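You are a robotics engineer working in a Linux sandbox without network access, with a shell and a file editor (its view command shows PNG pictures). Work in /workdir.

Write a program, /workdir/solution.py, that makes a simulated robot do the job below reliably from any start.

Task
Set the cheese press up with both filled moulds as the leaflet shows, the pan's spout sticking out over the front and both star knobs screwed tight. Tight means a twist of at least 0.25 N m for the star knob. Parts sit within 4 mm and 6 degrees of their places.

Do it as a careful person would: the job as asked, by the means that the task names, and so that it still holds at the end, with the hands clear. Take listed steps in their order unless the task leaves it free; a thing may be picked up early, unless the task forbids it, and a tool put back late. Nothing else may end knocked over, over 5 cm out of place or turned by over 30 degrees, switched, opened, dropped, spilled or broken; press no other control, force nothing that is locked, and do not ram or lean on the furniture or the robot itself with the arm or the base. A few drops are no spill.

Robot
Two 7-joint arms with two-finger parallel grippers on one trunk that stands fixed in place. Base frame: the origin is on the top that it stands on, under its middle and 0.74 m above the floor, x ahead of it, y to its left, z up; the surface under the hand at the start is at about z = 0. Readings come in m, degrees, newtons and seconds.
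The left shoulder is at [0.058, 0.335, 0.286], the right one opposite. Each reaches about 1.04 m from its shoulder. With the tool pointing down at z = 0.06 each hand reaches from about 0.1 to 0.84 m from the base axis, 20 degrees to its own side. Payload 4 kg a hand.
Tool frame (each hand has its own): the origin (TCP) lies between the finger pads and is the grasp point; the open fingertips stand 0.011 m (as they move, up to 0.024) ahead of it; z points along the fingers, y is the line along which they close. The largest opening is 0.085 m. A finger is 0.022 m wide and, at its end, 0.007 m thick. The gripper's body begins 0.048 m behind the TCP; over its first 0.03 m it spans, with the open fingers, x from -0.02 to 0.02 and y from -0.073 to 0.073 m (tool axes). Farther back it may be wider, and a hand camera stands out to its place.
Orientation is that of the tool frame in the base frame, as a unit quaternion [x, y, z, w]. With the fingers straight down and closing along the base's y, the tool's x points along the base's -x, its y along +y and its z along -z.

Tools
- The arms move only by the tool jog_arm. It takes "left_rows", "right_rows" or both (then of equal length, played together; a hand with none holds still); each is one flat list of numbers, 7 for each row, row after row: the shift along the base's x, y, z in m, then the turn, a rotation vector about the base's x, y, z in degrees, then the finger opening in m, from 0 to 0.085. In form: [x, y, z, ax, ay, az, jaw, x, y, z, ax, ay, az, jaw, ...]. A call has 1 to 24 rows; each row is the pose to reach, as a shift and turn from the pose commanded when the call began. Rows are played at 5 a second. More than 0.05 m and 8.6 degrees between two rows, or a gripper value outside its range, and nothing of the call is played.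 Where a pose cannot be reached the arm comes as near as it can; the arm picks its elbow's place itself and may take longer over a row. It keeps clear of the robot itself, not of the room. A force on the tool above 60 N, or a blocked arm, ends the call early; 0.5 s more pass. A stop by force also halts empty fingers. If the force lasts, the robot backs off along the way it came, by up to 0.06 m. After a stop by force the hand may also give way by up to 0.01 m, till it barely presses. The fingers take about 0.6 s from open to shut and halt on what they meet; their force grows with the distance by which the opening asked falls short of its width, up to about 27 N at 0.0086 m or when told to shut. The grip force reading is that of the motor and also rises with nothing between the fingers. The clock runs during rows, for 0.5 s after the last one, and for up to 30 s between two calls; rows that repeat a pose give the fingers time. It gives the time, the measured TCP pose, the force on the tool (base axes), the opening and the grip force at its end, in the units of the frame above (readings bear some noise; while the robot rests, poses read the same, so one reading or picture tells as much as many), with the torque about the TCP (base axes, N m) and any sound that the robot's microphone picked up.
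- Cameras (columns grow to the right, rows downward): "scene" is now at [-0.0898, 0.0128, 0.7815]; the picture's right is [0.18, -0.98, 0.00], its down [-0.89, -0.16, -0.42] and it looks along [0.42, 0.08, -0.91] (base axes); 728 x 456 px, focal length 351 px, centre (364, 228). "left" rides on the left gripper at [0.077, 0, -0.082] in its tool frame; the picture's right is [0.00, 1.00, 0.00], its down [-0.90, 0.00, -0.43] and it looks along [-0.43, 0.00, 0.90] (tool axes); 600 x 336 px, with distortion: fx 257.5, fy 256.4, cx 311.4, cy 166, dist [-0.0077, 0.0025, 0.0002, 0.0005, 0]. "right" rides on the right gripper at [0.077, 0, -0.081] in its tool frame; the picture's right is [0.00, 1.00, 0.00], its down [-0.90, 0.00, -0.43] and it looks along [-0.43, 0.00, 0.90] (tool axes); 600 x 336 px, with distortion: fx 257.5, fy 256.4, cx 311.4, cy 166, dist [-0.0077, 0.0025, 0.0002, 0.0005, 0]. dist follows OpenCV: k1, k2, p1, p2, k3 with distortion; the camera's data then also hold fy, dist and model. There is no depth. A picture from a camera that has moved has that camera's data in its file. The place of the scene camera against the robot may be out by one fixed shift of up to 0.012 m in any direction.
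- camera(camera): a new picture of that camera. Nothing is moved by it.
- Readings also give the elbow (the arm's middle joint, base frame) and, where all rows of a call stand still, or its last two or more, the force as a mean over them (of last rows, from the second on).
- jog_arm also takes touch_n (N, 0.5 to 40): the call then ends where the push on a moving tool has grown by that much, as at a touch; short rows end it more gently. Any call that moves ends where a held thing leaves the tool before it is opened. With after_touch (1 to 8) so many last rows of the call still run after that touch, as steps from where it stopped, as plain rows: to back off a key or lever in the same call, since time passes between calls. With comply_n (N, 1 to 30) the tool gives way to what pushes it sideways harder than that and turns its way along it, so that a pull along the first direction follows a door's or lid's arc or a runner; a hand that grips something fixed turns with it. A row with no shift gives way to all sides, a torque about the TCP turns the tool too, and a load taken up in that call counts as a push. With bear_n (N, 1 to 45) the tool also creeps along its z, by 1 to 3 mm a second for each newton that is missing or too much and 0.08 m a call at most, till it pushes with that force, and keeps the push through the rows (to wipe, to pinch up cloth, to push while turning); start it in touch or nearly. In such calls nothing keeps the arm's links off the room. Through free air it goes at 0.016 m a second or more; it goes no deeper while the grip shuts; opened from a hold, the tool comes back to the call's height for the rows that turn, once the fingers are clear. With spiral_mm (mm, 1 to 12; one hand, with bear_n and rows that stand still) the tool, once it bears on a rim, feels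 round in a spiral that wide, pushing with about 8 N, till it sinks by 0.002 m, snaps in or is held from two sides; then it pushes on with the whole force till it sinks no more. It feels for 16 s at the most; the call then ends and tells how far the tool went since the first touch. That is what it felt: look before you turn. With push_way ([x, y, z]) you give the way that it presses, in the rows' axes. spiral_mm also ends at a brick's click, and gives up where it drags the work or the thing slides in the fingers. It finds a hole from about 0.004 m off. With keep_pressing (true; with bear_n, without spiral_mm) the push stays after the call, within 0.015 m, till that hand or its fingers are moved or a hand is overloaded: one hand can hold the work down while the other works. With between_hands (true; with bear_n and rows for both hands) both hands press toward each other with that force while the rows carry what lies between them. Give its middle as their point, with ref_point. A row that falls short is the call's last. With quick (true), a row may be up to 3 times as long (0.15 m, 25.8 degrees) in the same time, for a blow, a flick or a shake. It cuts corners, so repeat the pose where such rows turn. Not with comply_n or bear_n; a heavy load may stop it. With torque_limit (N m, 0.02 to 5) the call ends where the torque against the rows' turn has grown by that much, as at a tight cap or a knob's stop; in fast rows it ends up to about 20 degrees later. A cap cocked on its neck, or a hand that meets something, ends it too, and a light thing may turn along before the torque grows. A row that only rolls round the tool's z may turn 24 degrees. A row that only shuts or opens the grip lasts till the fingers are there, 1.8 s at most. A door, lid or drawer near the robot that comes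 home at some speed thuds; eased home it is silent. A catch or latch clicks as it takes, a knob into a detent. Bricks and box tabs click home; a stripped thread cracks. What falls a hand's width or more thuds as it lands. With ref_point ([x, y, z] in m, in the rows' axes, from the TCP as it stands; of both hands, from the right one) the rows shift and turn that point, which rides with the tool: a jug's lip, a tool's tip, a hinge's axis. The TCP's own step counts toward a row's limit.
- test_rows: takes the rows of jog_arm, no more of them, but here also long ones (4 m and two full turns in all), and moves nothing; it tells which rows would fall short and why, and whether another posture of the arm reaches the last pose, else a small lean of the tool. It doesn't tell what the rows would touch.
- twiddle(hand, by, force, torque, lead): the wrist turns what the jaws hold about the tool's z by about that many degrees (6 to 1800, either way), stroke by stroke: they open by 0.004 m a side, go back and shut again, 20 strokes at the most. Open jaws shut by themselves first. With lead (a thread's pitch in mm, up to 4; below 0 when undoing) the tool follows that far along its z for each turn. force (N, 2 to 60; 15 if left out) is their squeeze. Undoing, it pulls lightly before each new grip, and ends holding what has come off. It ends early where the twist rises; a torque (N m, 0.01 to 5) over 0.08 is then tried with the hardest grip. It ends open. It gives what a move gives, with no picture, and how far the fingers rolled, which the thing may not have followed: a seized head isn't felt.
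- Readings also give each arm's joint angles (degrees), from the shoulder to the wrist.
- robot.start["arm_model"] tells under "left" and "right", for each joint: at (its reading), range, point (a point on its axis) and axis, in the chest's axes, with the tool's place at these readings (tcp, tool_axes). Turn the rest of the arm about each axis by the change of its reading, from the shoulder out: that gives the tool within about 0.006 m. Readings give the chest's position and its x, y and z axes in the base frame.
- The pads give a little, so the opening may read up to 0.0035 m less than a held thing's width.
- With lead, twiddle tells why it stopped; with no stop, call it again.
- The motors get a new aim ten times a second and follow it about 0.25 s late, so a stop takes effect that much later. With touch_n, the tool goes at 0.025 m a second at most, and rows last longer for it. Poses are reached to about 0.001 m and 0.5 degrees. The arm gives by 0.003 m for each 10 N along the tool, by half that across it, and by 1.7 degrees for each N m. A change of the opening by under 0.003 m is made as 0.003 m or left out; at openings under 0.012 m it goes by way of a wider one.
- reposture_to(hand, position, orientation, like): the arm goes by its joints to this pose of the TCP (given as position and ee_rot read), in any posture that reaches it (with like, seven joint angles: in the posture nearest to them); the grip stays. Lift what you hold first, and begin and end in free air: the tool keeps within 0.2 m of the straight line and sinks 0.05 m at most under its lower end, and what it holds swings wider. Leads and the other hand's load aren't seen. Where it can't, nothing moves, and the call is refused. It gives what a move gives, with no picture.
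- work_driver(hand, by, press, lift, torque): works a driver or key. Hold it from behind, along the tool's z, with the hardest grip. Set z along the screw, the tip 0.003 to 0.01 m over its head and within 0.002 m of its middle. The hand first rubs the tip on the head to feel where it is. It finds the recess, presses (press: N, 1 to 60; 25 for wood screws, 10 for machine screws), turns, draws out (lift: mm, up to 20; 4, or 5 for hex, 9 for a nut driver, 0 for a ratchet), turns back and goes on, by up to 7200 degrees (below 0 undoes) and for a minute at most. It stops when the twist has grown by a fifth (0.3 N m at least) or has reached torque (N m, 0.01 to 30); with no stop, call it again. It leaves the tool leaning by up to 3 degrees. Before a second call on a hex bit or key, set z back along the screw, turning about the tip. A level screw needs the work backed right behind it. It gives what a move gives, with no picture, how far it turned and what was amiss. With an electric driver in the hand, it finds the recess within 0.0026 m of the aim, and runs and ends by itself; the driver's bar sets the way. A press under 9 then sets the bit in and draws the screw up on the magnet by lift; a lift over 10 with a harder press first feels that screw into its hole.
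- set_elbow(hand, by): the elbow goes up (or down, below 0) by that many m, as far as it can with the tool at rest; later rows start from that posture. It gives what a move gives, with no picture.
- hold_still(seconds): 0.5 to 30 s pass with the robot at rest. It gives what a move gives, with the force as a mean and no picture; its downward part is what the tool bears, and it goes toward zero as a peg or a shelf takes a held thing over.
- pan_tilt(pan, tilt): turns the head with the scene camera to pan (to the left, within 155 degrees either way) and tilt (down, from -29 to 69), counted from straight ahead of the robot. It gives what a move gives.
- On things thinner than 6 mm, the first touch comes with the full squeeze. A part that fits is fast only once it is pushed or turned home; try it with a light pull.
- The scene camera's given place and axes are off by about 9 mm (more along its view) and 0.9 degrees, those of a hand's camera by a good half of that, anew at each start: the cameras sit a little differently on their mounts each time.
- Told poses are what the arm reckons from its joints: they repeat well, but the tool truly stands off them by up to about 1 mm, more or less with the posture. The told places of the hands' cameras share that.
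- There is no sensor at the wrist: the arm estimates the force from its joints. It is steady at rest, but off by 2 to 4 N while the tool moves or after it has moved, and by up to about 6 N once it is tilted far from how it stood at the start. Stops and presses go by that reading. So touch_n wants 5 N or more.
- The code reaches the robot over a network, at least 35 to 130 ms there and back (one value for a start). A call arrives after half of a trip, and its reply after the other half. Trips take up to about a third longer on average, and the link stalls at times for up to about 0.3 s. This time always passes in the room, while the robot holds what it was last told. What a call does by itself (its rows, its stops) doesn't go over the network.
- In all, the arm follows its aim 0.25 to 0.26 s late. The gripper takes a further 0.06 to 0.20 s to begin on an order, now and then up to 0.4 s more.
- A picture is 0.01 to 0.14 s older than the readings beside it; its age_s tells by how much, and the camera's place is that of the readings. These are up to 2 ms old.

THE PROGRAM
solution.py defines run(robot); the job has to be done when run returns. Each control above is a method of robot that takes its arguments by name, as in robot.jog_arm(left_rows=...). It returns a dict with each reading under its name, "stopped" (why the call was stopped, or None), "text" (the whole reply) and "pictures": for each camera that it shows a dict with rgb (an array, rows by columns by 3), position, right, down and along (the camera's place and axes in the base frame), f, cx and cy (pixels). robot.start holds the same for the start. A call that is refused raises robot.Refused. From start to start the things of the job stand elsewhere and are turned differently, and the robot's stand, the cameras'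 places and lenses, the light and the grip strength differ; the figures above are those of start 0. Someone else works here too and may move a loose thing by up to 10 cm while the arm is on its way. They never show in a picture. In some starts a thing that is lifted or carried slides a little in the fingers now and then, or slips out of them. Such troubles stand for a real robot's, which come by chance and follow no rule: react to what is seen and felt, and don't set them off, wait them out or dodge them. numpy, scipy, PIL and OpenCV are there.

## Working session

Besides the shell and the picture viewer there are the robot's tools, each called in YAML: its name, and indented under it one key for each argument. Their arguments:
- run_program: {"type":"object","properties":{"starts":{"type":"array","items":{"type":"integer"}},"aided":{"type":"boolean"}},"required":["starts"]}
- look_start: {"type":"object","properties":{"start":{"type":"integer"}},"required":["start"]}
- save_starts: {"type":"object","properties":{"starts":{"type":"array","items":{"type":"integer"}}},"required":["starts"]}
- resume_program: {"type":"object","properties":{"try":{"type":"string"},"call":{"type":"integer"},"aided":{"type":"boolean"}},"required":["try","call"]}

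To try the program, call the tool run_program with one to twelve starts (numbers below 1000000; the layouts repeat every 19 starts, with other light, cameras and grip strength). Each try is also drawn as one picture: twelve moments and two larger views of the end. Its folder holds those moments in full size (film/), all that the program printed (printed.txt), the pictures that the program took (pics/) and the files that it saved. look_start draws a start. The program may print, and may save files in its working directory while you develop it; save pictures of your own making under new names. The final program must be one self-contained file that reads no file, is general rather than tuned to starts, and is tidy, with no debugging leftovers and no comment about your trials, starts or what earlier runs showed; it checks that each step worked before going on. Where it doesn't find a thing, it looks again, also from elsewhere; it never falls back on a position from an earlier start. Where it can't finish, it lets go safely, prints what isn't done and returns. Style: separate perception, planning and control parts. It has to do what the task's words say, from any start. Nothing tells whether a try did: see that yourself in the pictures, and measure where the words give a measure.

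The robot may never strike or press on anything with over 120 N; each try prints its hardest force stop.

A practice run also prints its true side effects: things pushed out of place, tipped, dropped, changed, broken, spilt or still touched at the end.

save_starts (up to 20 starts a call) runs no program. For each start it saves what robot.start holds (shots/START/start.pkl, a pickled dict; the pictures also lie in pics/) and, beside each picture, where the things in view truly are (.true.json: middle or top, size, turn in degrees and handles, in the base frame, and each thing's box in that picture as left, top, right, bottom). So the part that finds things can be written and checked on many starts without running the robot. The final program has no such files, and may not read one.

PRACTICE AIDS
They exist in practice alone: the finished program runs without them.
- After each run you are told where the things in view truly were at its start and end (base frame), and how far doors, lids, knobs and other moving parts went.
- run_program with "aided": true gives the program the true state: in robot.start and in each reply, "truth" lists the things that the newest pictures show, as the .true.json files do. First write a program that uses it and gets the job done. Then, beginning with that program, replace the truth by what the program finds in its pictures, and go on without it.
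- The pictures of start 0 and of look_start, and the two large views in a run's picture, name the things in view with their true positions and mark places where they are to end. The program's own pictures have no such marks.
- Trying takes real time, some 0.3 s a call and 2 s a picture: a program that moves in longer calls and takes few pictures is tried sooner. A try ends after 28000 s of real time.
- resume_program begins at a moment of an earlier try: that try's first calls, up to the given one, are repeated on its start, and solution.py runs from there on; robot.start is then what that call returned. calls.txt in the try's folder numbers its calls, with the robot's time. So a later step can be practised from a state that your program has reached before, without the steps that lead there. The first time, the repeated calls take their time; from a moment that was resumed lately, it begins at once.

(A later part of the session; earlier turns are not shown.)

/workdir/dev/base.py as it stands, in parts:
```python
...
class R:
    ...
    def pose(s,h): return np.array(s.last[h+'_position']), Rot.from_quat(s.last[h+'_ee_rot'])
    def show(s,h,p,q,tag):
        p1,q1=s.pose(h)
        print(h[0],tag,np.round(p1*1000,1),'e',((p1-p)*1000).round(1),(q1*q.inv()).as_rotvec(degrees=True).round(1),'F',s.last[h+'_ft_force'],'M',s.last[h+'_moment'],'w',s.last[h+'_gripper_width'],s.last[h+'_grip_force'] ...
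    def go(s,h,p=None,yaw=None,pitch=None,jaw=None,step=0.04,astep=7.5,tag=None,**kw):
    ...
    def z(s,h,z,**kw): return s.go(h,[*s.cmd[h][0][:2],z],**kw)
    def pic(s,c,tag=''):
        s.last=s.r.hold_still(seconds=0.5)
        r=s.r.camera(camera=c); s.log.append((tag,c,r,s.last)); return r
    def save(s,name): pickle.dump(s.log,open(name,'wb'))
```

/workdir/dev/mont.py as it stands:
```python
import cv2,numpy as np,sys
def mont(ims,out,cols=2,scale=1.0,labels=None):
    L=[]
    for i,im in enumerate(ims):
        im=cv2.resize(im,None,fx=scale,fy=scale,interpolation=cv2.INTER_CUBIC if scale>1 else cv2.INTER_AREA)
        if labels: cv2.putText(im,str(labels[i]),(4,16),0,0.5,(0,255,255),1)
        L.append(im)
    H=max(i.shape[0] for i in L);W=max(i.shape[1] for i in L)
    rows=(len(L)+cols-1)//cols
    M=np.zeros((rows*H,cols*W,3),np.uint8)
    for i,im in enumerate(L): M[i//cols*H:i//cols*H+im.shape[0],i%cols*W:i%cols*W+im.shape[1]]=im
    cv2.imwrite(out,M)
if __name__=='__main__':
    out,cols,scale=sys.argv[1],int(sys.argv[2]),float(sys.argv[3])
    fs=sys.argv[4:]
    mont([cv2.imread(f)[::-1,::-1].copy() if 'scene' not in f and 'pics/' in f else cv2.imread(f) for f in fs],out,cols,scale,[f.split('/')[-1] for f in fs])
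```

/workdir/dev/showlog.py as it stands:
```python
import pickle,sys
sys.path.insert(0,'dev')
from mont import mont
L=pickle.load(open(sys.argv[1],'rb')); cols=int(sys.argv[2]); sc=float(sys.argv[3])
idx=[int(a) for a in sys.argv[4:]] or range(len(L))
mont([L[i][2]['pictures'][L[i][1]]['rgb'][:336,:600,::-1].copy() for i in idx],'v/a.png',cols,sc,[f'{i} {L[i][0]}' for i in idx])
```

View /workdir/v/a.png

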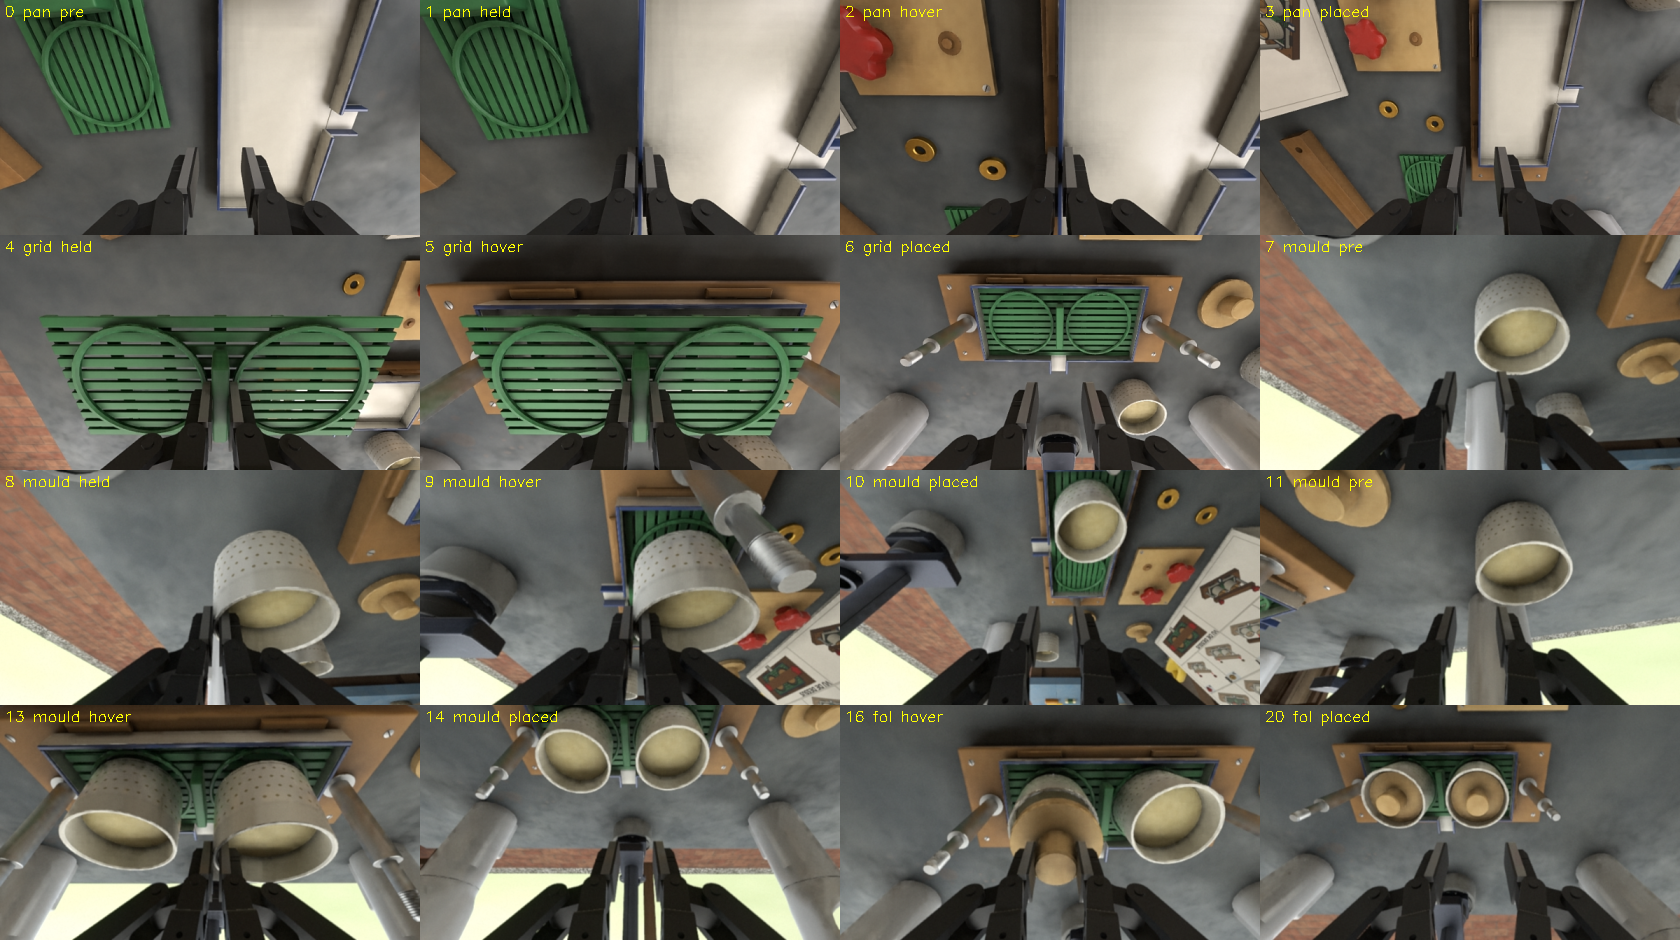

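```bash
cd /workdir; cat > dev/e4.py <<'EOF'
def run(robot):
    b=R(robot,{'left':(150,0),'right':(-130,0)})
    h='left'
    b.go(h,[0.597,0.243,0.15],105,0,jaw=0.06); b.z(h,0.004+0.023,tag='down'); b.go(h,jaw=0,tag='shut'); b.z(h,0.23,tag='lift'); b.pic(h,'beam held')
    b.go(h,[0.265,0,0.23],90); b.z(h,0.156+0.027+0.006,tag='hover'); b.pic(h,'beam hover')
    b.go('right',[0.275,-0.20,0.21],-180,0,tag='watch'); b.pic('right','beam watch')
    b.go('right',[0.265,-0.22,0.20],-270,0,tag='watch'); b.pic('right','beam watch')
    b.go('right',[0.3,-0.3,0.3],-180,0)
    b.z(h,0.135,step=0.003,touch_n=8,tag='place'); b.go(h,jaw=0.055,tag='open'); b.z(h,0.24); b.pic(h,'beam placed')
    for c,tgt in (((0.47,0.037),(0.265,0.14)),((0.396,0.064),(0.265,-0.14))):
        b.go(h,[*c,0.24],160,0,jaw=0.042); b.z(h,0.05); b.pic(h,'w pre'); b.z(h,0.0008+0.0241,step=0.01,tag='down'); b.go(h,jaw=0,tag='shut'); b.z(h,0.22,tag='lift'); b.pic(h,'w held')
        b.go(h,[*tgt,0.22]); b.z(h,0.156+0.025+0.015,tag='hover'); b.pic(h,'w hover'); b.z(h,0.156+0.025+0.003,tag='hover'); b.pic(h,'w hover')
        b.z(h,0.155,step=0.002,touch_n=6,tag='place'); b.pic(h,'w down'); b.go(h,jaw=0.04,tag='open'); b.z(h,0.22); b.pic(h,'w placed')
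    b.go(h,[0.464,-0.07,0.22],180,0,jaw=0.065); b.z(h,0.075); b.pic(h,'k pre'); b.z(h,0.020+0.0217,step=0.01,tag='down'); b.go(h,jaw=0,tag='shut'); b.z(h,0.22,tag='lift'); b.pic(h,'k held')
    b.go(h,[0.265,0.14,0.22]);  b.z(h,0.156+0.034+0.005,tag='hover'); b.pic(h,'k hover')
    b.save('e4.pkl')
    b.z(h,0.17,step=0.002,touch_n=6,tag='place'); b.pic(h,'k down')
    b.save('e4.pkl')
EOF
cat dev/base.py dev/e4.py > solution.py
```

```text
(no output)
```

resume_program:
  try: "005_start0"
  call: 121
  aided: true

```text
start 0: the program ran to its end; ended at 260 s after 84 calls; force stops 0; side effects: none; picture: runs/006_start0/film.png
truly, at the start (base frame, m): whey pan middle [0.25, 0.357, 0.011], turned -96.0 degrees; draining grid middle [0.419, 0.244, 0.015], turned -91.0 degrees; filled cheese mould middle [0.102, -0.147, 0.031], turned -96.0 degrees; wooden follower middle [0.47, -0.324, 0.02], turned -178.0 degrees; thick washer middle [0.47, 0.037, 0.003], turned -53.0 degrees; filled cheese mould middle [0.181, -0.385, 0.031], turned -87.0 degrees; wooden follower middle [0.291, -0.262, 0.02], turned -80.0 degrees; thick washer middle [0.396, 0.064, 0.003], turned 69.0 degrees; press beam middle [0.597, 0.243, 0.011], turned 105.0 degrees; star knob middle [0.464, -0.07, 0.022], turned -90.0 degrees; star knob middle [0.434, -0.14, 0.022], turned -85.0 degrees; leaflet middle [0.636, -0.192, 0.133], turned -87.0 degrees
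truly, at the end (base frame, m): whey pan middle [0.251, 0.001, 0.041], turned -90.0 degrees; draining grid middle [0.266, 0.0, 0.049], turned -90.0 degrees; filled cheese mould middle [0.266, 0.055, 0.071], turned -80.0 degrees; wooden follower middle [0.265, 0.056, 0.098], turned -176.0 degrees; thick washer middle [0.265, 0.14, 0.144], turned -52.0 degrees; filled cheese mould middle [0.265, -0.056, 0.071], turned -61.0 degrees; wooden follower middle [0.264, -0.056, 0.098], turned -79.0 degrees; thick washer middle [0.265, -0.14, 0.144], turned 69.0 degrees; press beam middle [0.266, -0.001, 0.13], turned 90.0 degrees; star knob middle [0.364, -0.127, 0.019], turned 68.0 degrees; star knob middle [0.434, -0.14, 0.022], turned -84.0 degrees; leaflet middle [0.636, -0.192, 0.133], turned -87.0 degrees
.9  0.3 -0.2] [-0.  -0.   0.4] F [-0.5, -1.8, 1.1] M [0.35, -0.08, 0.07] w 0.0292 27.0  
l hover [264.4 140.2 183.3] e [-0.6  0.2 -0.7] [0.1 0.1 0.3] F [-1.4, -1.9, 4.9] M [0.2, -0.21, -0.01] w 0.0292 27.2  
l place [264.3 140.2 165.7] e [-0.7  0.2 10.7] [0.  0.1 0.4] F [-3.5, -1.7, 2.5] M [0.15, -0.54, -0.03] w 0.0292 26.0 stopped in row 13 (left hand): the force on the tool changed by as much as was asked; the commanded pose now lies on the row's line, as far along as the tool got 
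l open [264.4 140.1 165.6] e [ 0.1 -0.1 -0.1] [-0.  -0.  -0.1] F [-3.3, -1.1, 1.7] M [0.01, -0.52, 0.07] w 0.0404 0.1  
l down [395.6  64.1  24.6] e [-0.4  0.1 -0.3] [ 0.   0.1 -0. ] F [-2.3, -0.1, 1.6] M [-0.1, -0.4, 0.09] w 0.0432 0.1  
l shut [395.7  64.2  24.9] e [-0.3  0.2  0. ] [-0. -0. -0.] F [-2.2, 0.0, 1.7] M [-0.09, -0.41, 0.09] w 0.0288 27.4  
l lift [396.4  63.9 220.7] e [ 0.4 -0.1  0.7] [ 0.   0.1 -0. ] F [-1.3, -3.3, 3.7] M [0.32, -0.22, -0.14] w 0.0288 26.9  
l hover [ 265.2 -140.5  196.3] e [ 0.2 -0.5  0.3] [-0.  -0.  -0.1] F [-2.2, -1.2, 0.4] M [0.12, -0.33, 0.12] w 0.0288 26.6  
l hover [ 265.1 -140.4  183.6] e [ 0.1 -0.4 -0.4] [ 0.1  0.1 -0.1] F [-1.9, -2.7, 1.8] M [0.36, -0.27, 0.02] w 0.0288 26.6  
l place [ 265.4 -140.1  165.4] e [ 0.4 -0.1 10.4] [ 0.1  0.1 -0. ] F [-2.5, -1.7, 3.2] M [0.35, -0.51, 0.03] w 0.0288 27.1 stopped in row 13 (left hand): the force on the tool changed by as much as was asked; the commanded pose now lies on the row's line, as far along as the tool got 
l open [ 265.4 -140.1  165.3] e [ 0.   0.  -0.1] [ 0.   0.1 -0. ] F [-2.3, -1.9, 3.0] M [0.32, -0.49, 0.03] w 0.0404 0.1  
l down [464.  -69.9  41.4] e [ 0.   0.1 -0.3] [-0.1  0.  -0.1] F [-1.1, -2.3, 2.3] M [0.21, -0.1, 0.07] w 0.0652 0.1  
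l shut [464.2 -69.8  41.8] e [0.2 0.2 0.1] [-0.1  0.  -0.1] F [-1.2, -2.1, 2.1] M [0.2, -0.11, 0.06] w 0.0484 27.1  
l lift [463.5 -69.9 220.9] e [-0.5  0.1  0.9] [-0.2  0.  -0.1] F [-1.0, -2.3, 3.9] M [0.23, -0.23, -0.06] w 0.022 3.3 stopped in row 5 (left hand): the held thing left the tool; the commanded pose is now the measured one [('heard', 'thud')]
l hover [265.  140.1 195. ] e [0.  0.1 0. ] [-0.1  0.1 -0.1] F [-0.7, -2.9, 1.7] M [0.37, -0.06, -0.01] w 0.0 21.6  
l place [264.9 140.1 179.9] e [-0.1  0.1  9.9] [-0.1  0.  -0.1] F [-0.1, -1.9, 5.4] M [0.22, 0.0, -0.07] w 0.0 21.5 stopped in row 10 (left hand): the force on the tool changed by as much as was asked; the commanded pose now lies on the row's line, as far along as the tool got
```

```bash
cd /workdir; head -12 runs/006_start0/printed.txt | cut -c1-175; tail -22 runs/006_start0/calls.txt | head -14; python3 dev/showlog.py runs/006_start0/e4.pkl 3 0.9 0 1 2 3 4 5 6 7 8 9 10 17
```

```text
l down [596.9 243.7  28.1] e [-0.1  0.7  1.1] [0.2 0.  0.2] F [-1.3, -2.4, 2.5] M [0.22, -0.33, -0.04] w 0.0604 0.0  
l shut [596.7 243.1  27.6] e [-0.3  0.1  0.6] [ 0.1  0.1 -0.2] F [-0.9, -0.6, 2.8] M [0.02, -0.06, -0.01] w 0.04 26.7  
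l lift [596.5 243.  230.3] e [-0.5  0.   0.3] [ 0.   0.3 -0.2] F [-0.5, -0.4, 0.5] M [-0.07, -0.06, 0.07] w 0.04 26.6  
l hover [264.8   0.3 189.3] e [-0.2  0.3  0.3] [-0.1  0.1 -0.3] F [-0.7, -3.5, 0.6] M [0.32, -0.11, 0.09] w 0.04 26.3  
r watch [ 274.6 -199.8  210.7] e [-0.4  0.2  0.7] [-0.1 -0.  -0.1] F [1.5, 1.0, -1.6] M [0.01, 0.1, -0.08] w 0.0852 0.1  
r watch [ 264.7 -219.9  199.8] e [-0.3  0.1 -0.2] [ 0.  -0.3 -0. ] F [1.5, 2.1, -0.3] M [-0.09, 0.14, -0.16] w 0.0852 0.1  
l place [265.5   0.  148.4] e [ 0.5  0.  13.4] [-0.1  0.1 -0.3] F [0.2, -1.8, -0.6] M [0.19, 0.13, 0.13] w 0.04 26.9 stopped in row 16 (left hand): the force on the tool chang
l open [265.5   0.  148.5] e [0.  0.  0.1] [-0.1  0.1  0.2] F [-0.2, -1.9, 2.3] M [0.23, -0.08, 0.12] w 0.0556 0.1  
l down [469.3  37.1  25.3] e [-0.7  0.1  0.4] [ 0.1 -0.   0.4] F [0.7, -2.1, 2.5] M [0.29, 0.17, 0.02] w 0.0424 0.1  
l shut [469.4  37.1  25.3] e [-0.6  0.1  0.4] [-0.  -0.   0.4] F [1.3, -2.3, 2.6] M [0.27, 0.25, 0.09] w 0.0292 26.8  
l lift [469.9  37.7 220.9] e [-0.1  0.7  0.9] [-0.  -0.   0.4] F [0.0, -1.4, 1.9] M [0.19, -0.01, -0.08] w 0.0292 27.1  
l hover [264.1 140.3 195.8] e [-0.9  0.3 -0.2] [-0.  -0.   0.4] F [-0.5, -1.8, 1.1] M [0.35, -0.08, 0.07] w 0.0292 27.0  
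184 238.1 s hold_still
185 238.2 s camera
186 239.5 s jog_arm
187 240.5 s jog_arm
188 241.6 s hold_still
189 241.7 s camera
190 243.5 s jog_arm
191 244.9 s jog_arm
192 246.0 s hold_still
193 246.1 s camera
194 247.5 s jog_arm
195 249.2 s jog_arm
196 251.1 s jog_arm
197 252.2 s hold_still
```

View /workdir/v/a.png

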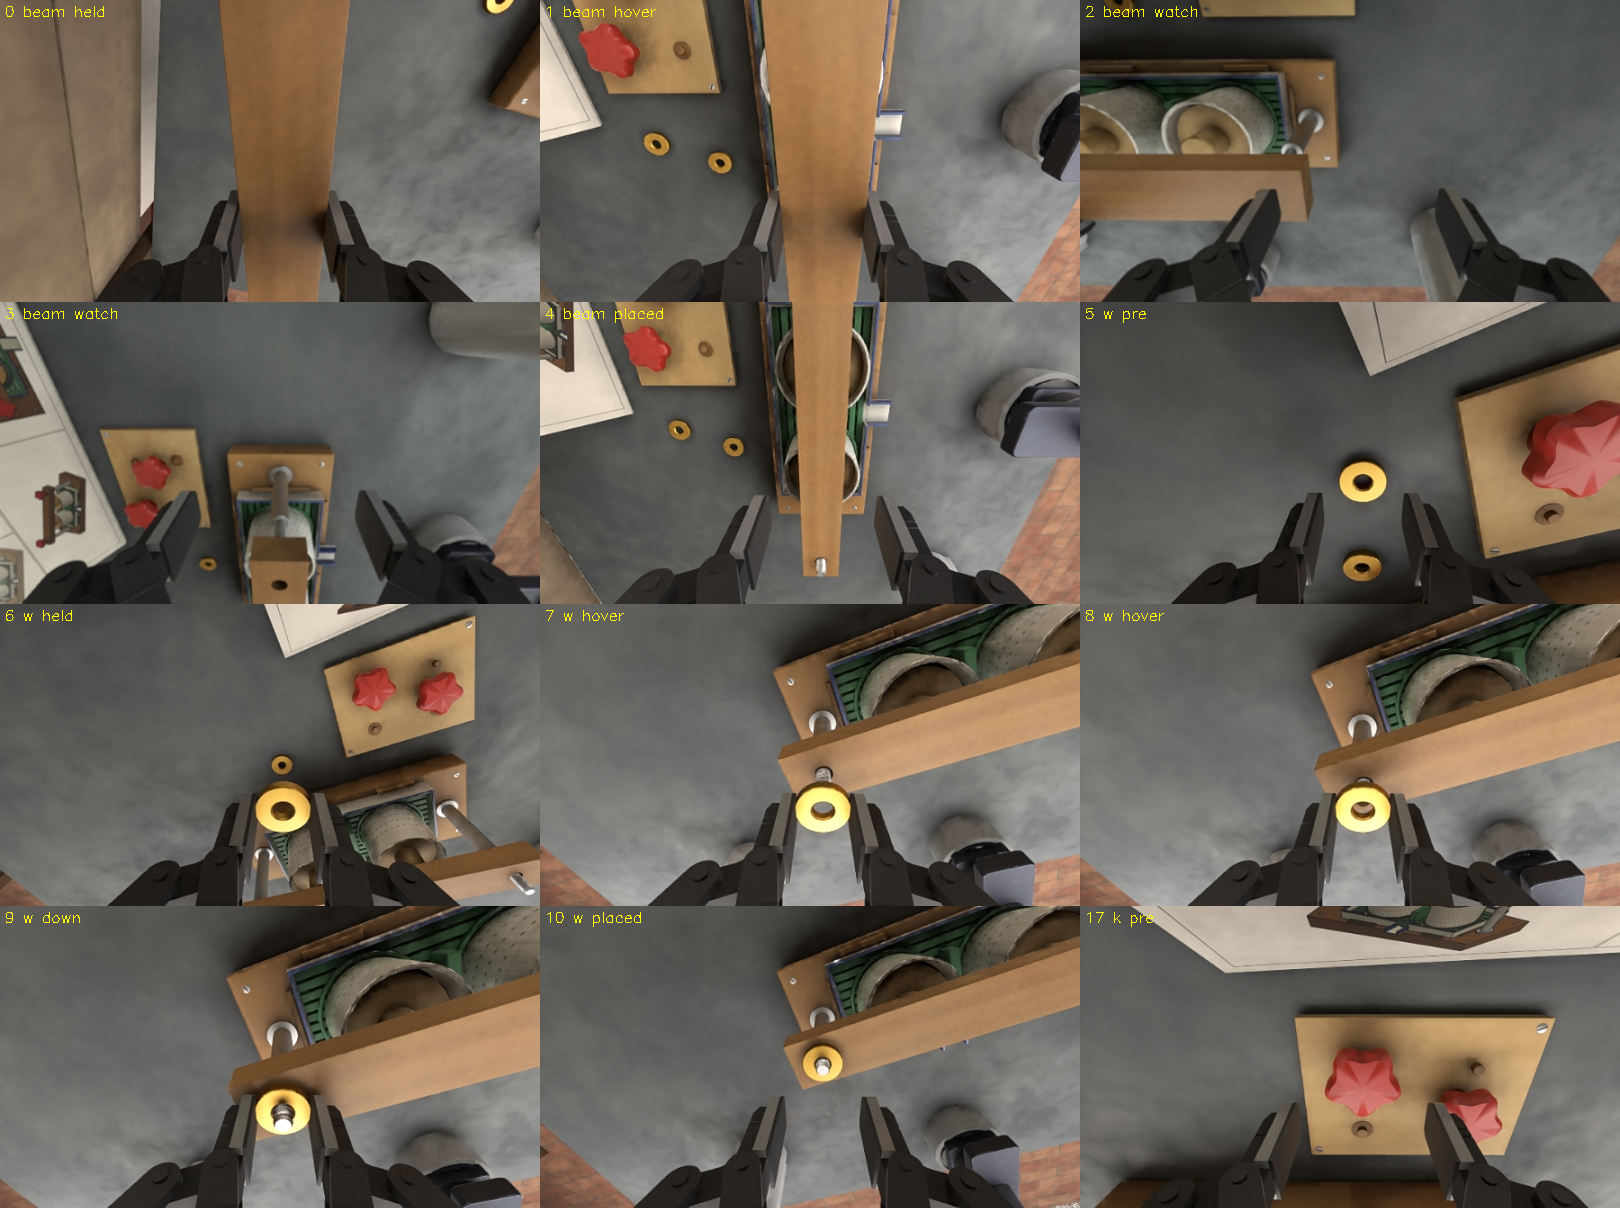

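```bash
cd /workdir; cat > dev/e5.py <<'EOF'
def run(robot):
    b=R(robot,{'left':(180,0),'right':(-180,0)})
    h='left'; b.jaw[h]=0.065
    for yaw,zt in ((180,0.020),(180,0.014),(162,0.020),(162,0.014),(171,0.018)):
        b.go(h,[0.464,-0.07,0.075],yaw,jaw=0.065); z=zt+0.0217
        b.z(h,z,step=0.01); b.go(h,jaw=0,tag=f'shut {yaw} {zt}'); b.z(h,z+0.003,tag='lift'); b.pic(h,'k held')
        b.last=robot.hold_still(seconds=5); b.show(h,*b.cmd[h],'wait'); b.pic(h,'k held')
        b.z(h,z,step=0.002); b.go(h,jaw=0.065); b.z(h,0.075); b.pic(h,'k left')
    b.save('e5.pkl')
EOF
cat dev/base.py dev/e5.py > solution.py
```

```text
(no output)
```

resume_program:
  try: "006_start0"
  call: 193
  aided: true

```text
start 0: the program ran to its end; ended at 330 s after 70 calls; force stops 1, the hardest at 60 N; side effects: none; picture: runs/007_start0/film.png
truly, at the start (base frame, m): whey pan middle [0.25, 0.357, 0.011], turned -96.0 degrees; draining grid middle [0.419, 0.244, 0.015], turned -91.0 degrees; filled cheese mould middle [0.102, -0.147, 0.031], turned -96.0 degrees; wooden follower middle [0.47, -0.324, 0.02], turned -178.0 degrees; thick washer middle [0.47, 0.037, 0.003], turned -53.0 degrees; filled cheese mould middle [0.181, -0.385, 0.031], turned -87.0 degrees; wooden follower middle [0.291, -0.262, 0.02], turned -80.0 degrees; thick washer middle [0.396, 0.064, 0.003], turned 69.0 degrees; press beam middle [0.597, 0.243, 0.011], turned 105.0 degrees; star knob middle [0.464, -0.07, 0.022], turned -90.0 degrees; star knob middle [0.434, -0.14, 0.022], turned -85.0 degrees; leaflet middle [0.636, -0.192, 0.133], turned -87.0 degrees
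truly, at the end (base frame, m): whey pan middle [0.251, 0.001, 0.041], turned -90.0 degrees; draining grid middle [0.266, 0.0, 0.049], turned -90.0 degrees; filled cheese mould middle [0.266, 0.055, 0.071], turned -80.0 degrees; wooden follower middle [0.265, 0.056, 0.098], turned -176.0 degrees; thick washer middle [0.265, 0.14, 0.122], turned 17.0 degrees; filled cheese mould middle [0.265, -0.056, 0.071], turned -61.0 degrees; wooden follower middle [0.264, -0.056, 0.098], turned -79.0 degrees; thick washer middle [0.396, 0.064, 0.003], turned 69.0 degrees; press beam middle [0.586, 0.243, 0.011], turned 109.0 degrees; star knob middle [0.465, -0.07, 0.022], turned -90.0 degrees; star knob middle [0.434, -0.14, 0.022], turned -85.0 degrees; leaflet middle [0.636, -0.192, 0.133], turned -87.0 degrees
l shut 180 0.02 [463.9 -70.8  41.2] e [-0.1 -0.8 -0.5] [ 0.1 -0.1  0. ] F [-1.5, -2.1, 3.2] M [0.36, -0.08, 0.19] w 0.0484 26.7  
l lift [463.9 -70.7  44.1] e [-0.1 -0.7 -0.6] [ 0.1 -0.1  0. ] F [-1.8, -3.4, 1.2] M [0.41, -0.18, 0.01] w 0.0484 26.9  
l wait [464.  -70.8  44. ] e [ 0.  -0.8 -0.7] [ 0.1 -0.1  0. ] F [-1.7, -3.3, 1.2] M [0.39, -0.15, 0.01] w 0.0484 26.8  
l shut 180 0.014 [463.4 -70.2  35.3] e [-0.6 -0.2 -0.4] [ 0.1 -0.1  0. ] F [-0.5, -0.8, 3.0] M [-0.11, -0.23, 0.07] w 0.048 26.7  
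l lift [464.2 -70.   38.4] e [ 0.2  0.  -0.3] [ 0.1 -0.1  0. ] F [0.6, -1.2, 2.1] M [0.06, 0.1, -0.13] w 0.048 27.0  
l wait [464.1 -70.   38.1] e [ 0.1  0.  -0.6] [ 0.1 -0.1  0. ] F [0.6, -1.2, 2.1] M [0.05, 0.09, -0.14] w 0.048 26.7  
l shut 162 0.02 [464.2 -70.3  41.6] e [ 0.2 -0.3 -0.1] [ 0.2 -0.1  0.2] F [-1.1, -0.7, 2.8] M [-0.09, -0.21, 0.02] w 0.046 27.5  
l lift [464.5 -70.8  44.6] e [ 0.5 -0.8 -0.1] [ 0.2 -0.1  0.2] F [-0.7, -1.8, 1.9] M [0.12, -0.06, 0.05] w 0.046 27.2  
l wait [464.3 -70.9  44.6] e [ 0.3 -0.9 -0.1] [ 0.2 -0.1  0.2] F [-0.8, -1.7, 1.8] M [0.11, -0.09, 0.04] w 0.046 27.0  
l shut 162 0.014 [463.7 -70.7  35.2] e [-0.3 -0.7 -0.5] [ 0.2 -0.1  0.2] F [-0.4, -1.7, 1.0] M [0.36, -0.15, -0.11] w 0.046 26.3  
l lift [463.6 -70.5  38.7] e [-0.4 -0.5 -0. ] [ 0.2 -0.1  0.2] F [-0.7, -1.8, 1.1] M [0.11, -0.04, -0.09] w 0.046 27.4  
l wait [463.6 -70.5  38.4] e [-0.4 -0.5 -0.3] [ 0.2 -0.1  0.2] F [-0.7, -1.8, 1.1] M [0.12, -0.06, -0.1] w 0.046 26.3  
l shut 171 0.018 [464.  -70.6  39.5] e [ 0.  -0.6 -0.2] [-0.  -0.   0.1] F [-2.1, -1.3, 3.1] M [0.12, -0.38, -0.17] w 0.0476 27.0  
l lift [463.5 -70.   42.5] e [-0.5  0.  -0.2] [-0.  -0.   0.1] F [-1.6, -0.5, 1.7] M [0.13, -0.34, -0.1] w 0.0476 27.0  
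l wait [463.6 -70.1  42.4] e [-0.4 -0.1 -0.3] [-0.  -0.   0.1] F [-1.5, -0.5, 1.7] M [0.1, -0.34, -0.08] w 0.0476 26.5
```

```bash
cd /workdir; python3 - <<'EOF'
import pickle,sys
sys.path.insert(0,'dev')
from mont import mont
L=pickle.load(open('runs/007_start0/e5.pkl','rb'))
mont([l[2]['pictures'][l[1]]['rgb'][100:336,190:440,::-1].copy() for l in L],'v/a.png',6,1,[f'{i} {l[0]}' for i,l in enumerate(L)])
for l in L: print([(t['centre'],t['yaw'],t['tilt']) for t in l[2]['truth'] if 'knob' in t['name']][0],end='')
EOF
```

```text
([0.464, -0.071, 0.025], -90.0, 0)([0.464, -0.071, 0.025], -90.0, 0)([0.464, -0.071, 0.022], -90.0, 0)([0.465, -0.07, 0.025], -90.0, 0)([0.465, -0.07, 0.025], -90.0, 0)([0.465, -0.07, 0.022], -90.0, 0)([0.465, -0.07, 0.025], -90.0, 0)([0.465, -0.07, 0.025], -90.0, 0)([0.465, -0.069, 0.022], -90.0, 0)([0.465, -0.07, 0.025], -90.0, 0)([0.465, -0.07, 0.025], -90.0, 0)([0.465, -0.07, 0.022], -90.0, 0)([0.465, -0.07, 0.025], -90.0, 0)([0.465, -0.07, 0.025], -90.0, 0)([0.465, -0.07, 0.022], -90.0, 0)
```

View /workdir/v/a.png

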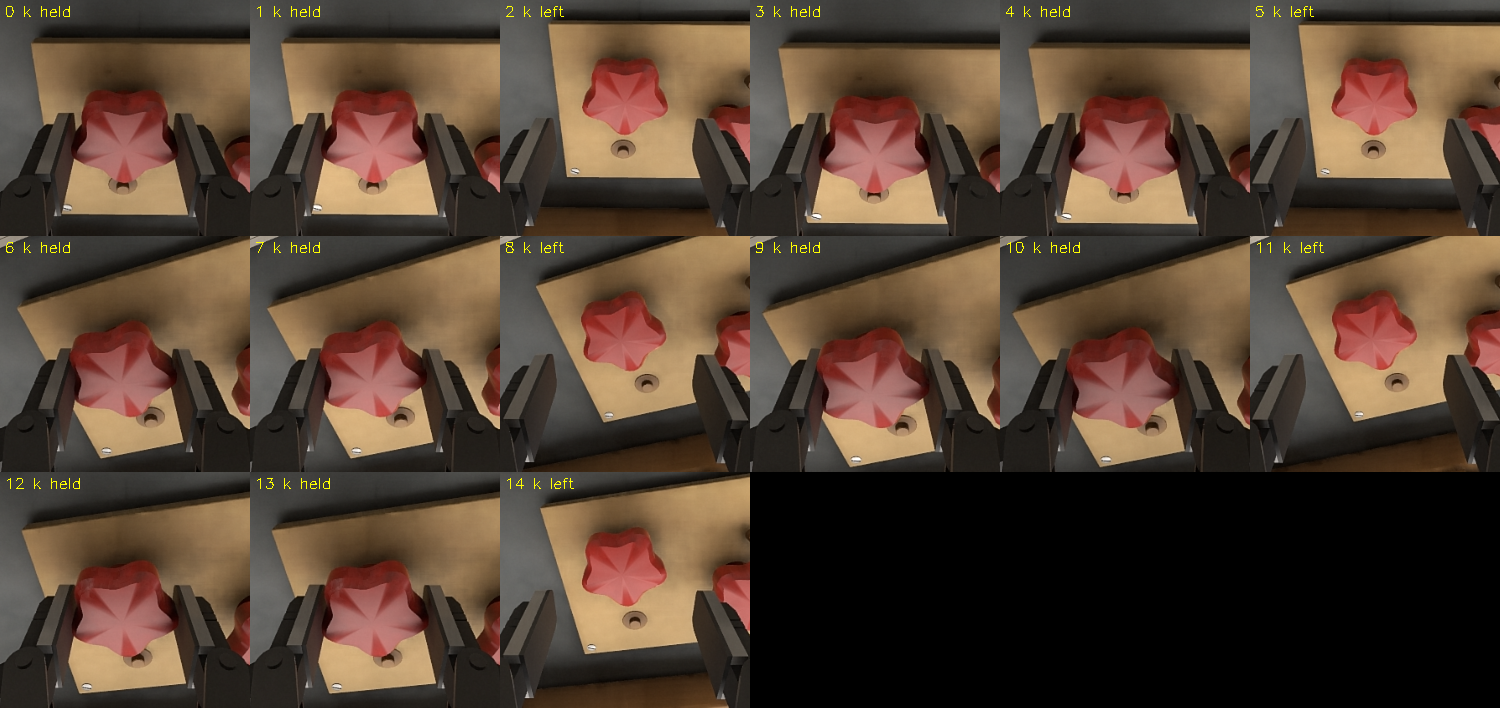

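```bash
cd /workdir; cat > dev/e6.py <<'EOF'
def run(robot):
    b=R(robot,{'left':(180,0),'right':(-180,0)})
    h='left'; b.jaw[h]=0.065
    def kn(): return [(t['centre'],t['yaw'],t['tilt']) for t in robot.camera(camera='scene')['truth'] if 'knob' in t['name']]
    z=0.018+0.0217
    b.go(h,[0.464,-0.07,z],step=0.01); b.go(h,jaw=0,tag='shut'); b.z(h,0.22,tag='lift')
    b.go(h,[0.265,0.14,0.22]);  b.z(h,0.156+z-0.008+0.005,tag='hover'); b.pic(h,'k hover')
    b.z(h,0.17,step=0.002,touch_n=6,tag='place'); b.pic(h,'k down')
    for i in range(5):
        r=robot.twiddle(hand=h,by=720,lead=1.5,torque=0.4,force=25); b.last=r; b.cmd[h]=b.pose(h)
        print([l for l in r['text'].split('\n') if not l.startswith(('left_','right_','chest','head'))], r['left_position'],r['left_ft_force'],r['left_moment'],r['left_gripper_width'],r['left_joint angles'])
        b.pic(h,'tw'); print(kn())
    b.save('e6.pkl')
EOF
cat dev/base.py dev/e6.py > solution.py
```

```text
(no output)
```

resume_program:
  try: "006_start0"
  call: 192
  aided: true

```text
start 0: the program ran to its end; ended at 462 s after 30 calls; force stops 0; side effects: none; picture: runs/008_start0/film.png
truly, at the start (base frame, m): whey pan middle [0.25, 0.357, 0.011], turned -96.0 degrees; draining grid middle [0.419, 0.244, 0.015], turned -91.0 degrees; filled cheese mould middle [0.102, -0.147, 0.031], turned -96.0 degrees; wooden follower middle [0.47, -0.324, 0.02], turned -178.0 degrees; thick washer middle [0.47, 0.037, 0.003], turned -53.0 degrees; filled cheese mould middle [0.181, -0.385, 0.031], turned -87.0 degrees; wooden follower middle [0.291, -0.262, 0.02], turned -80.0 degrees; thick washer middle [0.396, 0.064, 0.003], turned 69.0 degrees; press beam middle [0.597, 0.243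, 0.011], turned 105.0 degrees; star knob middle [0.464, -0.07, 0.022], turned -90.0 degrees; star knob middle [0.434, -0.14, 0.022], turned -85.0 degrees; leaflet middle [0.636, -0.192, 0.133], turned -87.0 degrees
truly, at the end (base frame, m): whey pan middle [0.251, 0.001, 0.041], turned -90.0 degrees; draining grid middle [0.266, 0.0, 0.049], turned -90.0 degrees; filled cheese mould middle [0.266, 0.055, 0.071], turned -80.0 degrees; wooden follower middle [0.265, 0.056, 0.098], turned -176.0 degrees; thick washer middle [0.265, 0.139, 0.144], turned -47.0 degrees; filled cheese mould middle [0.265, -0.056, 0.071], turned -61.0 degrees; wooden follower middle [0.264, -0.056, 0.098], turned -79.0 degrees; thick washer middle [0.396, 0.064, 0.003], turned 69.0 degrees; press beam middle [0.265, -0.001, 0.13], turned 90.0 degrees; star knob middle [0.264, 0.138, 0.16], turned -23.0 degrees; star knob middle [0.434, -0.14, 0.022], turned -85.0 degrees; leaflet middle [0.636, -0.192, 0.133], turned -87.0 degrees
l shut [465.2 -70.1  39.2] e [ 1.2 -0.1 -0.5] [-0.1 -0.2 -0.3] F [-1.0, -3.6, 1.5] M [0.43, -0.07, -0.05] w 0.0484 27.6  
l lift [464.9 -69.9 218.5] e [ 0.9  0.1 -1.5] [ 0.1  0.3 -0.3] F [-2.2, -2.8, 3.0] M [0.33, -0.33, -0.08] w 0.0484 26.6  
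l hover [266.3 140.  192.6] e [ 1.3  0.  -0.1] [ 0.1  0.2 -0.3] F [-0.7, -1.9, 2.6] M [0.07, -0.14, 0.05] w 0.0484 27.0  
l place [264.7 139.7 185.9] e [-0.3 -0.3 15.9] [ 0.1  0.2 -0.3] F [-4.9, -3.7, 1.2] M [0.36, -0.4, 0.06] w 0.0484 26.4 stopped in row 6 (left hand): the force on the tool changed by as much as was asked; the commanded pose now lies on the row's line, as far along as the tool got 
['time_s: 312.2', 'fingers rolled: 720.0', 'strokes: 5'] [0.2654, 0.1397, 0.1828] [-0.1, -2.3, 2.0] [0.19, -0.14, 0.02] 0.0708 [-18.4, 26.6, -81.2, 124.1, 32.5, 56.5, 98.6]
[([0.263, 0.14, 0.166], -90.0, 0), ([0.434, -0.14, 0.022], -85.0, 0)]
['time_s: 374.8', 'fingers rolled: 720.0', 'strokes: 6'] [0.2644, 0.1395, 0.18] [-1.7, -2.3, 2.6] [0.34, -0.33, -0.19] 0.0708 [-17.0, 26.5, -80.5, 124.4, 33.1, 56.3, 98.0]
[([0.263, 0.14, 0.163], -90.0, 0), ([0.434, -0.14, 0.022], -85.0, 0)]
['time_s: 434.4', 'fingers rolled: 612.0', 'strokes: 6', 'stopped: the twist at the wrist rose to the torque asked for'] [0.2663, 0.1404, 0.1782] [-2.7, -0.8, 0.3] [0.2, -0.35, 0.0] 0.0708 [-17.1, 41.1, -93.8, 124.7, 46.1, 67.8, 133.0]
[([0.264, 0.138, 0.16], -18.0, 0), ([0.434, -0.14, 0.022], -85.0, 0)]
['time_s: 447.6', 'fingers rolled: 1.0', 'strokes: 2', 'stopped: the twist at the wrist rose to the torque asked for'] [0.2663, 0.1405, 0.1782] [0.1, -0.8, 1.8] [0.21, -0.06, 0.02] 0.068 [-17.7, 42.0, -94.6, 124.8, 46.5, 68.1, 134.6]
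[([0.264, 0.138, 0.16], -20.0, 0), ([0.434, -0.14, 0.022], -85.0, 0)]
['time_s: 461.0', 'fingers rolled: 1.0', 'strokes: 2', 'stopped: the twist at the wrist rose to the torque asked for'] [0.2664, 0.1405, 0.1778] [-2.2, -3.8, 2.8] [0.59, -0.33, -0.09] 0.0676 [-17.8, 43.3, -95.5, 124.7, 47.1, 69.1, 137.4]
[([0.264, 0.138, 0.16], -23.0, 0), ([0.434, -0.14, 0.022], -85.0, 0)]
```

```bash
cd /workdir; tail -3 runs/008_start0/calls.txt; cat > dev/e7.py <<'EOF'
def run(robot):
    b=R(robot); h='left'
    x=b.pose(h)[1].apply([-1,0,0]); y0=np.degrees(np.arctan2(x[1],x[0])); b.yp[h]=(y0,0); print(y0,b.last['left_joint angles'])
    def kn(): return [(t['yaw']) for t in robot.camera(camera='left')['truth'] if 'knob' in t['name'] and t['centre'][2]>0.1]
    b.go(h,jaw=0,tag='shut')
    def rep(a):
        r=robot.hold_still(seconds=0.6); x=Rot.from_quat(r['left_ee_rot']).apply([-1,0,0])
        print(a,round(np.degrees(np.arctan2(x[1],x[0]))-y0,1),'Mz',r['left_moment'][2],kn(),r['left_gripper_width'],b.last['stopped'] or '',b.last.get('heard',''))
    for a in (0,2,4,8,14,22,30,40,30,20,14,10,6,3,0,-3,-6,-10,-15,-20,-30):
        b.go(h,yaw=y0+a,astep=2); rep(a)
    b.go(h,jaw=0.07); rep(0)
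    for t in (1.0,1.5,2.5):
        r=robot.twiddle(hand=h,by=90,lead=1.5,torque=t,force=25)
        print(t,[l for l in r['text'].split('\n') if not l.startswith(('left_','right_','chest','head'))],kn())
EOF
cat dev/base.py dev/e7.py > solution.py
```

```text
220 462.1 s hold_still
221 462.2 s camera
222 462.3 s camera
```

resume_program:
  try: "008_start0"
  call: 214
  aided: true

```text
start 0: the program ran to its end; ended at 570 s after 73 calls; force stops 0; side effects: cp knob1 is still touched; picture: runs/009_start0/film.png
truly, at the start (base frame, m): whey pan middle [0.25, 0.357, 0.011], turned -96.0 degrees; draining grid middle [0.419, 0.244, 0.015], turned -91.0 degrees; filled cheese mould middle [0.102, -0.147, 0.031], turned -96.0 degrees; wooden follower middle [0.47, -0.324, 0.02], turned -178.0 degrees; thick washer middle [0.47, 0.037, 0.003], turned -53.0 degrees; filled cheese mould middle [0.181, -0.385, 0.031], turned -87.0 degrees; wooden follower middle [0.291, -0.262, 0.02], turned -80.0 degrees; thick washer middle [0.396, 0.064, 0.003], turned 69.0 degrees; press beam middle [0.597, 0.243, 0.011], turned 105.0 degrees; star knob middle [0.464, -0.07, 0.022], turned -90.0 degrees; star knob middle [0.434, -0.14, 0.022], turned -85.0 degrees; leaflet middle [0.636, -0.192, 0.133], turned -87.0 degrees
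truly, at the end (base frame, m): whey pan middle [0.251, 0.001, 0.041], turned -90.0 degrees; draining grid middle [0.266, 0.0, 0.049], turned -90.0 degrees; filled cheese mould middle [0.266, 0.055, 0.071], turned -80.0 degrees; wooden follower middle [0.265, 0.056, 0.098], turned -176.0 degrees; thick washer middle [0.265, 0.14, 0.122], turned 17.0 degrees; filled cheese mould middle [0.265, -0.056, 0.071], turned -61.0 degrees; wooden follower middle [0.264, -0.056, 0.098], turned -79.0 degrees; thick washer middle [0.396, 0.064, 0.003], turned 69.0 degrees; press beam middle [0.586, 0.243, 0.011], turned 109.0 degrees; star knob middle [0.265, 0.142, 0.16], turned 166.0 degrees; star knob middle [0.434, -0.14, 0.022], turned -85.0 degrees; leaflet middle [0.636, -0.192, 0.133], turned -87.0 degrees
0.0009167214714734335 [-17.5, 28.2, -81.5, 124.3, 34.0, 56.8, 96.7]
l shut [264.8 138.7 178.9] e [0.  0.1 0.1] [ 0.2  0.1 -0. ] F [0.5, -2.1, 0.2] M [0.26, 0.19, -0.16] w 0.0472 26.6  
0 -0.0 Mz -0.18 [-79.0] 0.0472  
2 1.7 Mz -0.07 [-77.0] 0.0472  
4 3.7 Mz 0.01 [-75.0] 0.0472  
8 8.0 Mz -0.13 [-71.0] 0.0472  
14 13.9 Mz -0.14 [-65.0] 0.0472  
22 21.8 Mz -0.01 [-57.0] 0.0472  
30 30.0 Mz -0.15 [-49.0] 0.0472  
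40 39.8 Mz 0.11 [-39.0] 0.0472  
30 30.0 Mz -0.07 [-49.0] 0.0472  
20 20.2 Mz -0.02 [-58.0] 0.0472  
14 14.1 Mz -0.1 [-64.0] 0.0472  
10 10.2 Mz -0.03 [-68.0] 0.0472  
6 6.0 Mz 0.09 [-72.0] 0.0472  
3 3.2 Mz -0.09 [-75.0] 0.0472  
0 0.1 Mz -0.07 [-78.0] 0.0472  
-3 -3.2 Mz 0.04 [-81.0] 0.0472  
-6 -6.0 Mz 0.0 [-84.0] 0.0472  
-10 -10.2 Mz -0.07 [-88.0] 0.0472  
-15 -15.1 Mz -0.07 [-93.0] 0.0472  
-20 -19.9 Mz 0.03 [-98.0] 0.0472  
-30 -29.9 Mz 0.01 [-108.0] 0.0472  
0 -29.9 Mz 0.08 [-108.0] 0.0708  
1.0 ['time_s: 510.9', 'stops so far: 1, the hardest at 60 N', 'fingers rolled: 90.0', 'strokes: 2'] [163.0]
1.5 ['time_s: 526.2', 'stops so far: 1, the hardest at 60 N', 'fingers rolled: 90.0', 'strokes: 2'] [160.0]
2.5 ['time_s: 569.5', 'stops so far: 1, the hardest at 60 N', 'fingers rolled: 72.0', 'strokes: 2', 'stopped: the grip shut on nothing'] [166.0]
```

```bash
cd /workdir; cat > dev/e8.py <<'EOF'
def run(robot):
    b=R(robot)
    b.go('left',[0.35,0.35,0.3],150,0); b.go('right',[0.35,-0.35,0.3],-150,0)
    b.go('right',[0.35,-0.12,0.16],-180,0,jaw=0.085)
    b.go('left',[0.35,0.12,0.16],270,55); b.pic('left','hand side')
    b.go('right',jaw=0.03); b.pic('left','hand side')
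    b.go('right',[0.35,-0.12,0.2],-90,0,jaw=0.085); b.pic('left','hand front')
    b.go('right',jaw=0.03); b.pic('left','hand front')
    b.go('right',[0.35,-0.35,0.3],-150,0)
    b.go('left',[0.35,0.12,0.3],200,0)
    b.go('left',[0.25,0.02,0.2],180,35); b.pic('left','mast')
    b.go('left',[0.25,0.12,0.25],200,20)
    b.go('left',[0.07,0.16,0.15],260,0,tag='x'); b.pic('left','mast')
    b.save('e8.pkl')
EOF
sed -i 's/\[0.35,-0.12,0.16\],-180/[0.40,-0.12,0.19],-180/; s/\[0.35,0.12,0.16\],270,55/[0.40,0.10,0.20],270,60/; s/\[0.35,-0.12,0.2\],-90/[0.40,-0.12,0.19],-90/; s/\[0.07,0.16,0.15\],260,0/[0.17,0.12,0.2],240,20/' dev/e8.py
cat dev/base.py dev/e8.py > solution.py
```

```text
(no output)
```

run_program:
  starts: [0]
  aided: true

```text
start 0: the program ran to its end; ended at 41 s after 24 calls; force stops 0; side effects: none; picture: runs/010_start0/film.png
truly, at the start (base frame, m): whey pan middle [0.25, 0.357, 0.011], turned -96.0 degrees; draining grid middle [0.419, 0.244, 0.015], turned -91.0 degrees; filled cheese mould middle [0.102, -0.147, 0.031], turned -96.0 degrees; wooden follower middle [0.47, -0.324, 0.02], turned -178.0 degrees; thick washer middle [0.47, 0.037, 0.003], turned -53.0 degrees; filled cheese mould middle [0.181, -0.385, 0.031], turned -87.0 degrees; wooden follower middle [0.291, -0.262, 0.02], turned -80.0 degrees; thick washer middle [0.396, 0.064, 0.003], turned 69.0 degrees; press beam middle [0.597, 0.243, 0.011], turned 105.0 degrees; star knob middle [0.464, -0.07, 0.022], turned -90.0 degrees; star knob middle [0.434, -0.14, 0.022], turned -85.0 degrees; leaflet middle [0.636, -0.192, 0.133], turned -87.0 degrees
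truly, at the end (base frame, m): whey pan middle [0.25, 0.357, 0.011], turned -96.0 degrees; draining grid middle [0.419, 0.244, 0.015], turned -91.0 degrees; filled cheese mould middle [0.102, -0.147, 0.031], turned -96.0 degrees; wooden follower middle [0.47, -0.324, 0.02], turned -178.0 degrees; thick washer middle [0.47, 0.037, 0.003], turned -53.0 degrees; filled cheese mould middle [0.181, -0.385, 0.031], turned -87.0 degrees; wooden follower middle [0.291, -0.262, 0.02], turned -80.0 degrees; thick washer middle [0.396, 0.064, 0.003], turned 69.0 degrees; press beam middle [0.597, 0.243, 0.011], turned 105.0 degrees; star knob middle [0.464, -0.07, 0.022], turned -90.0 degrees; star knob middle [0.434, -0.14, 0.022], turned -85.0 degrees; leaflet middle [0.636, -0.192, 0.133], turned -87.0 degrees
l x [170.4 119.7 199.4] e [ 0.4 -0.3 -0.6] [ 0.3  0.2 -0. ] F [1.5, -2.6, 1.4] M [0.39, 0.28, -0.3] w 0.0852 0.1
```

```bash
cd /workdir; python3 dev/showlog.py runs/010_start0/e8.pkl 3 0.8
```

```text
(no output)
```

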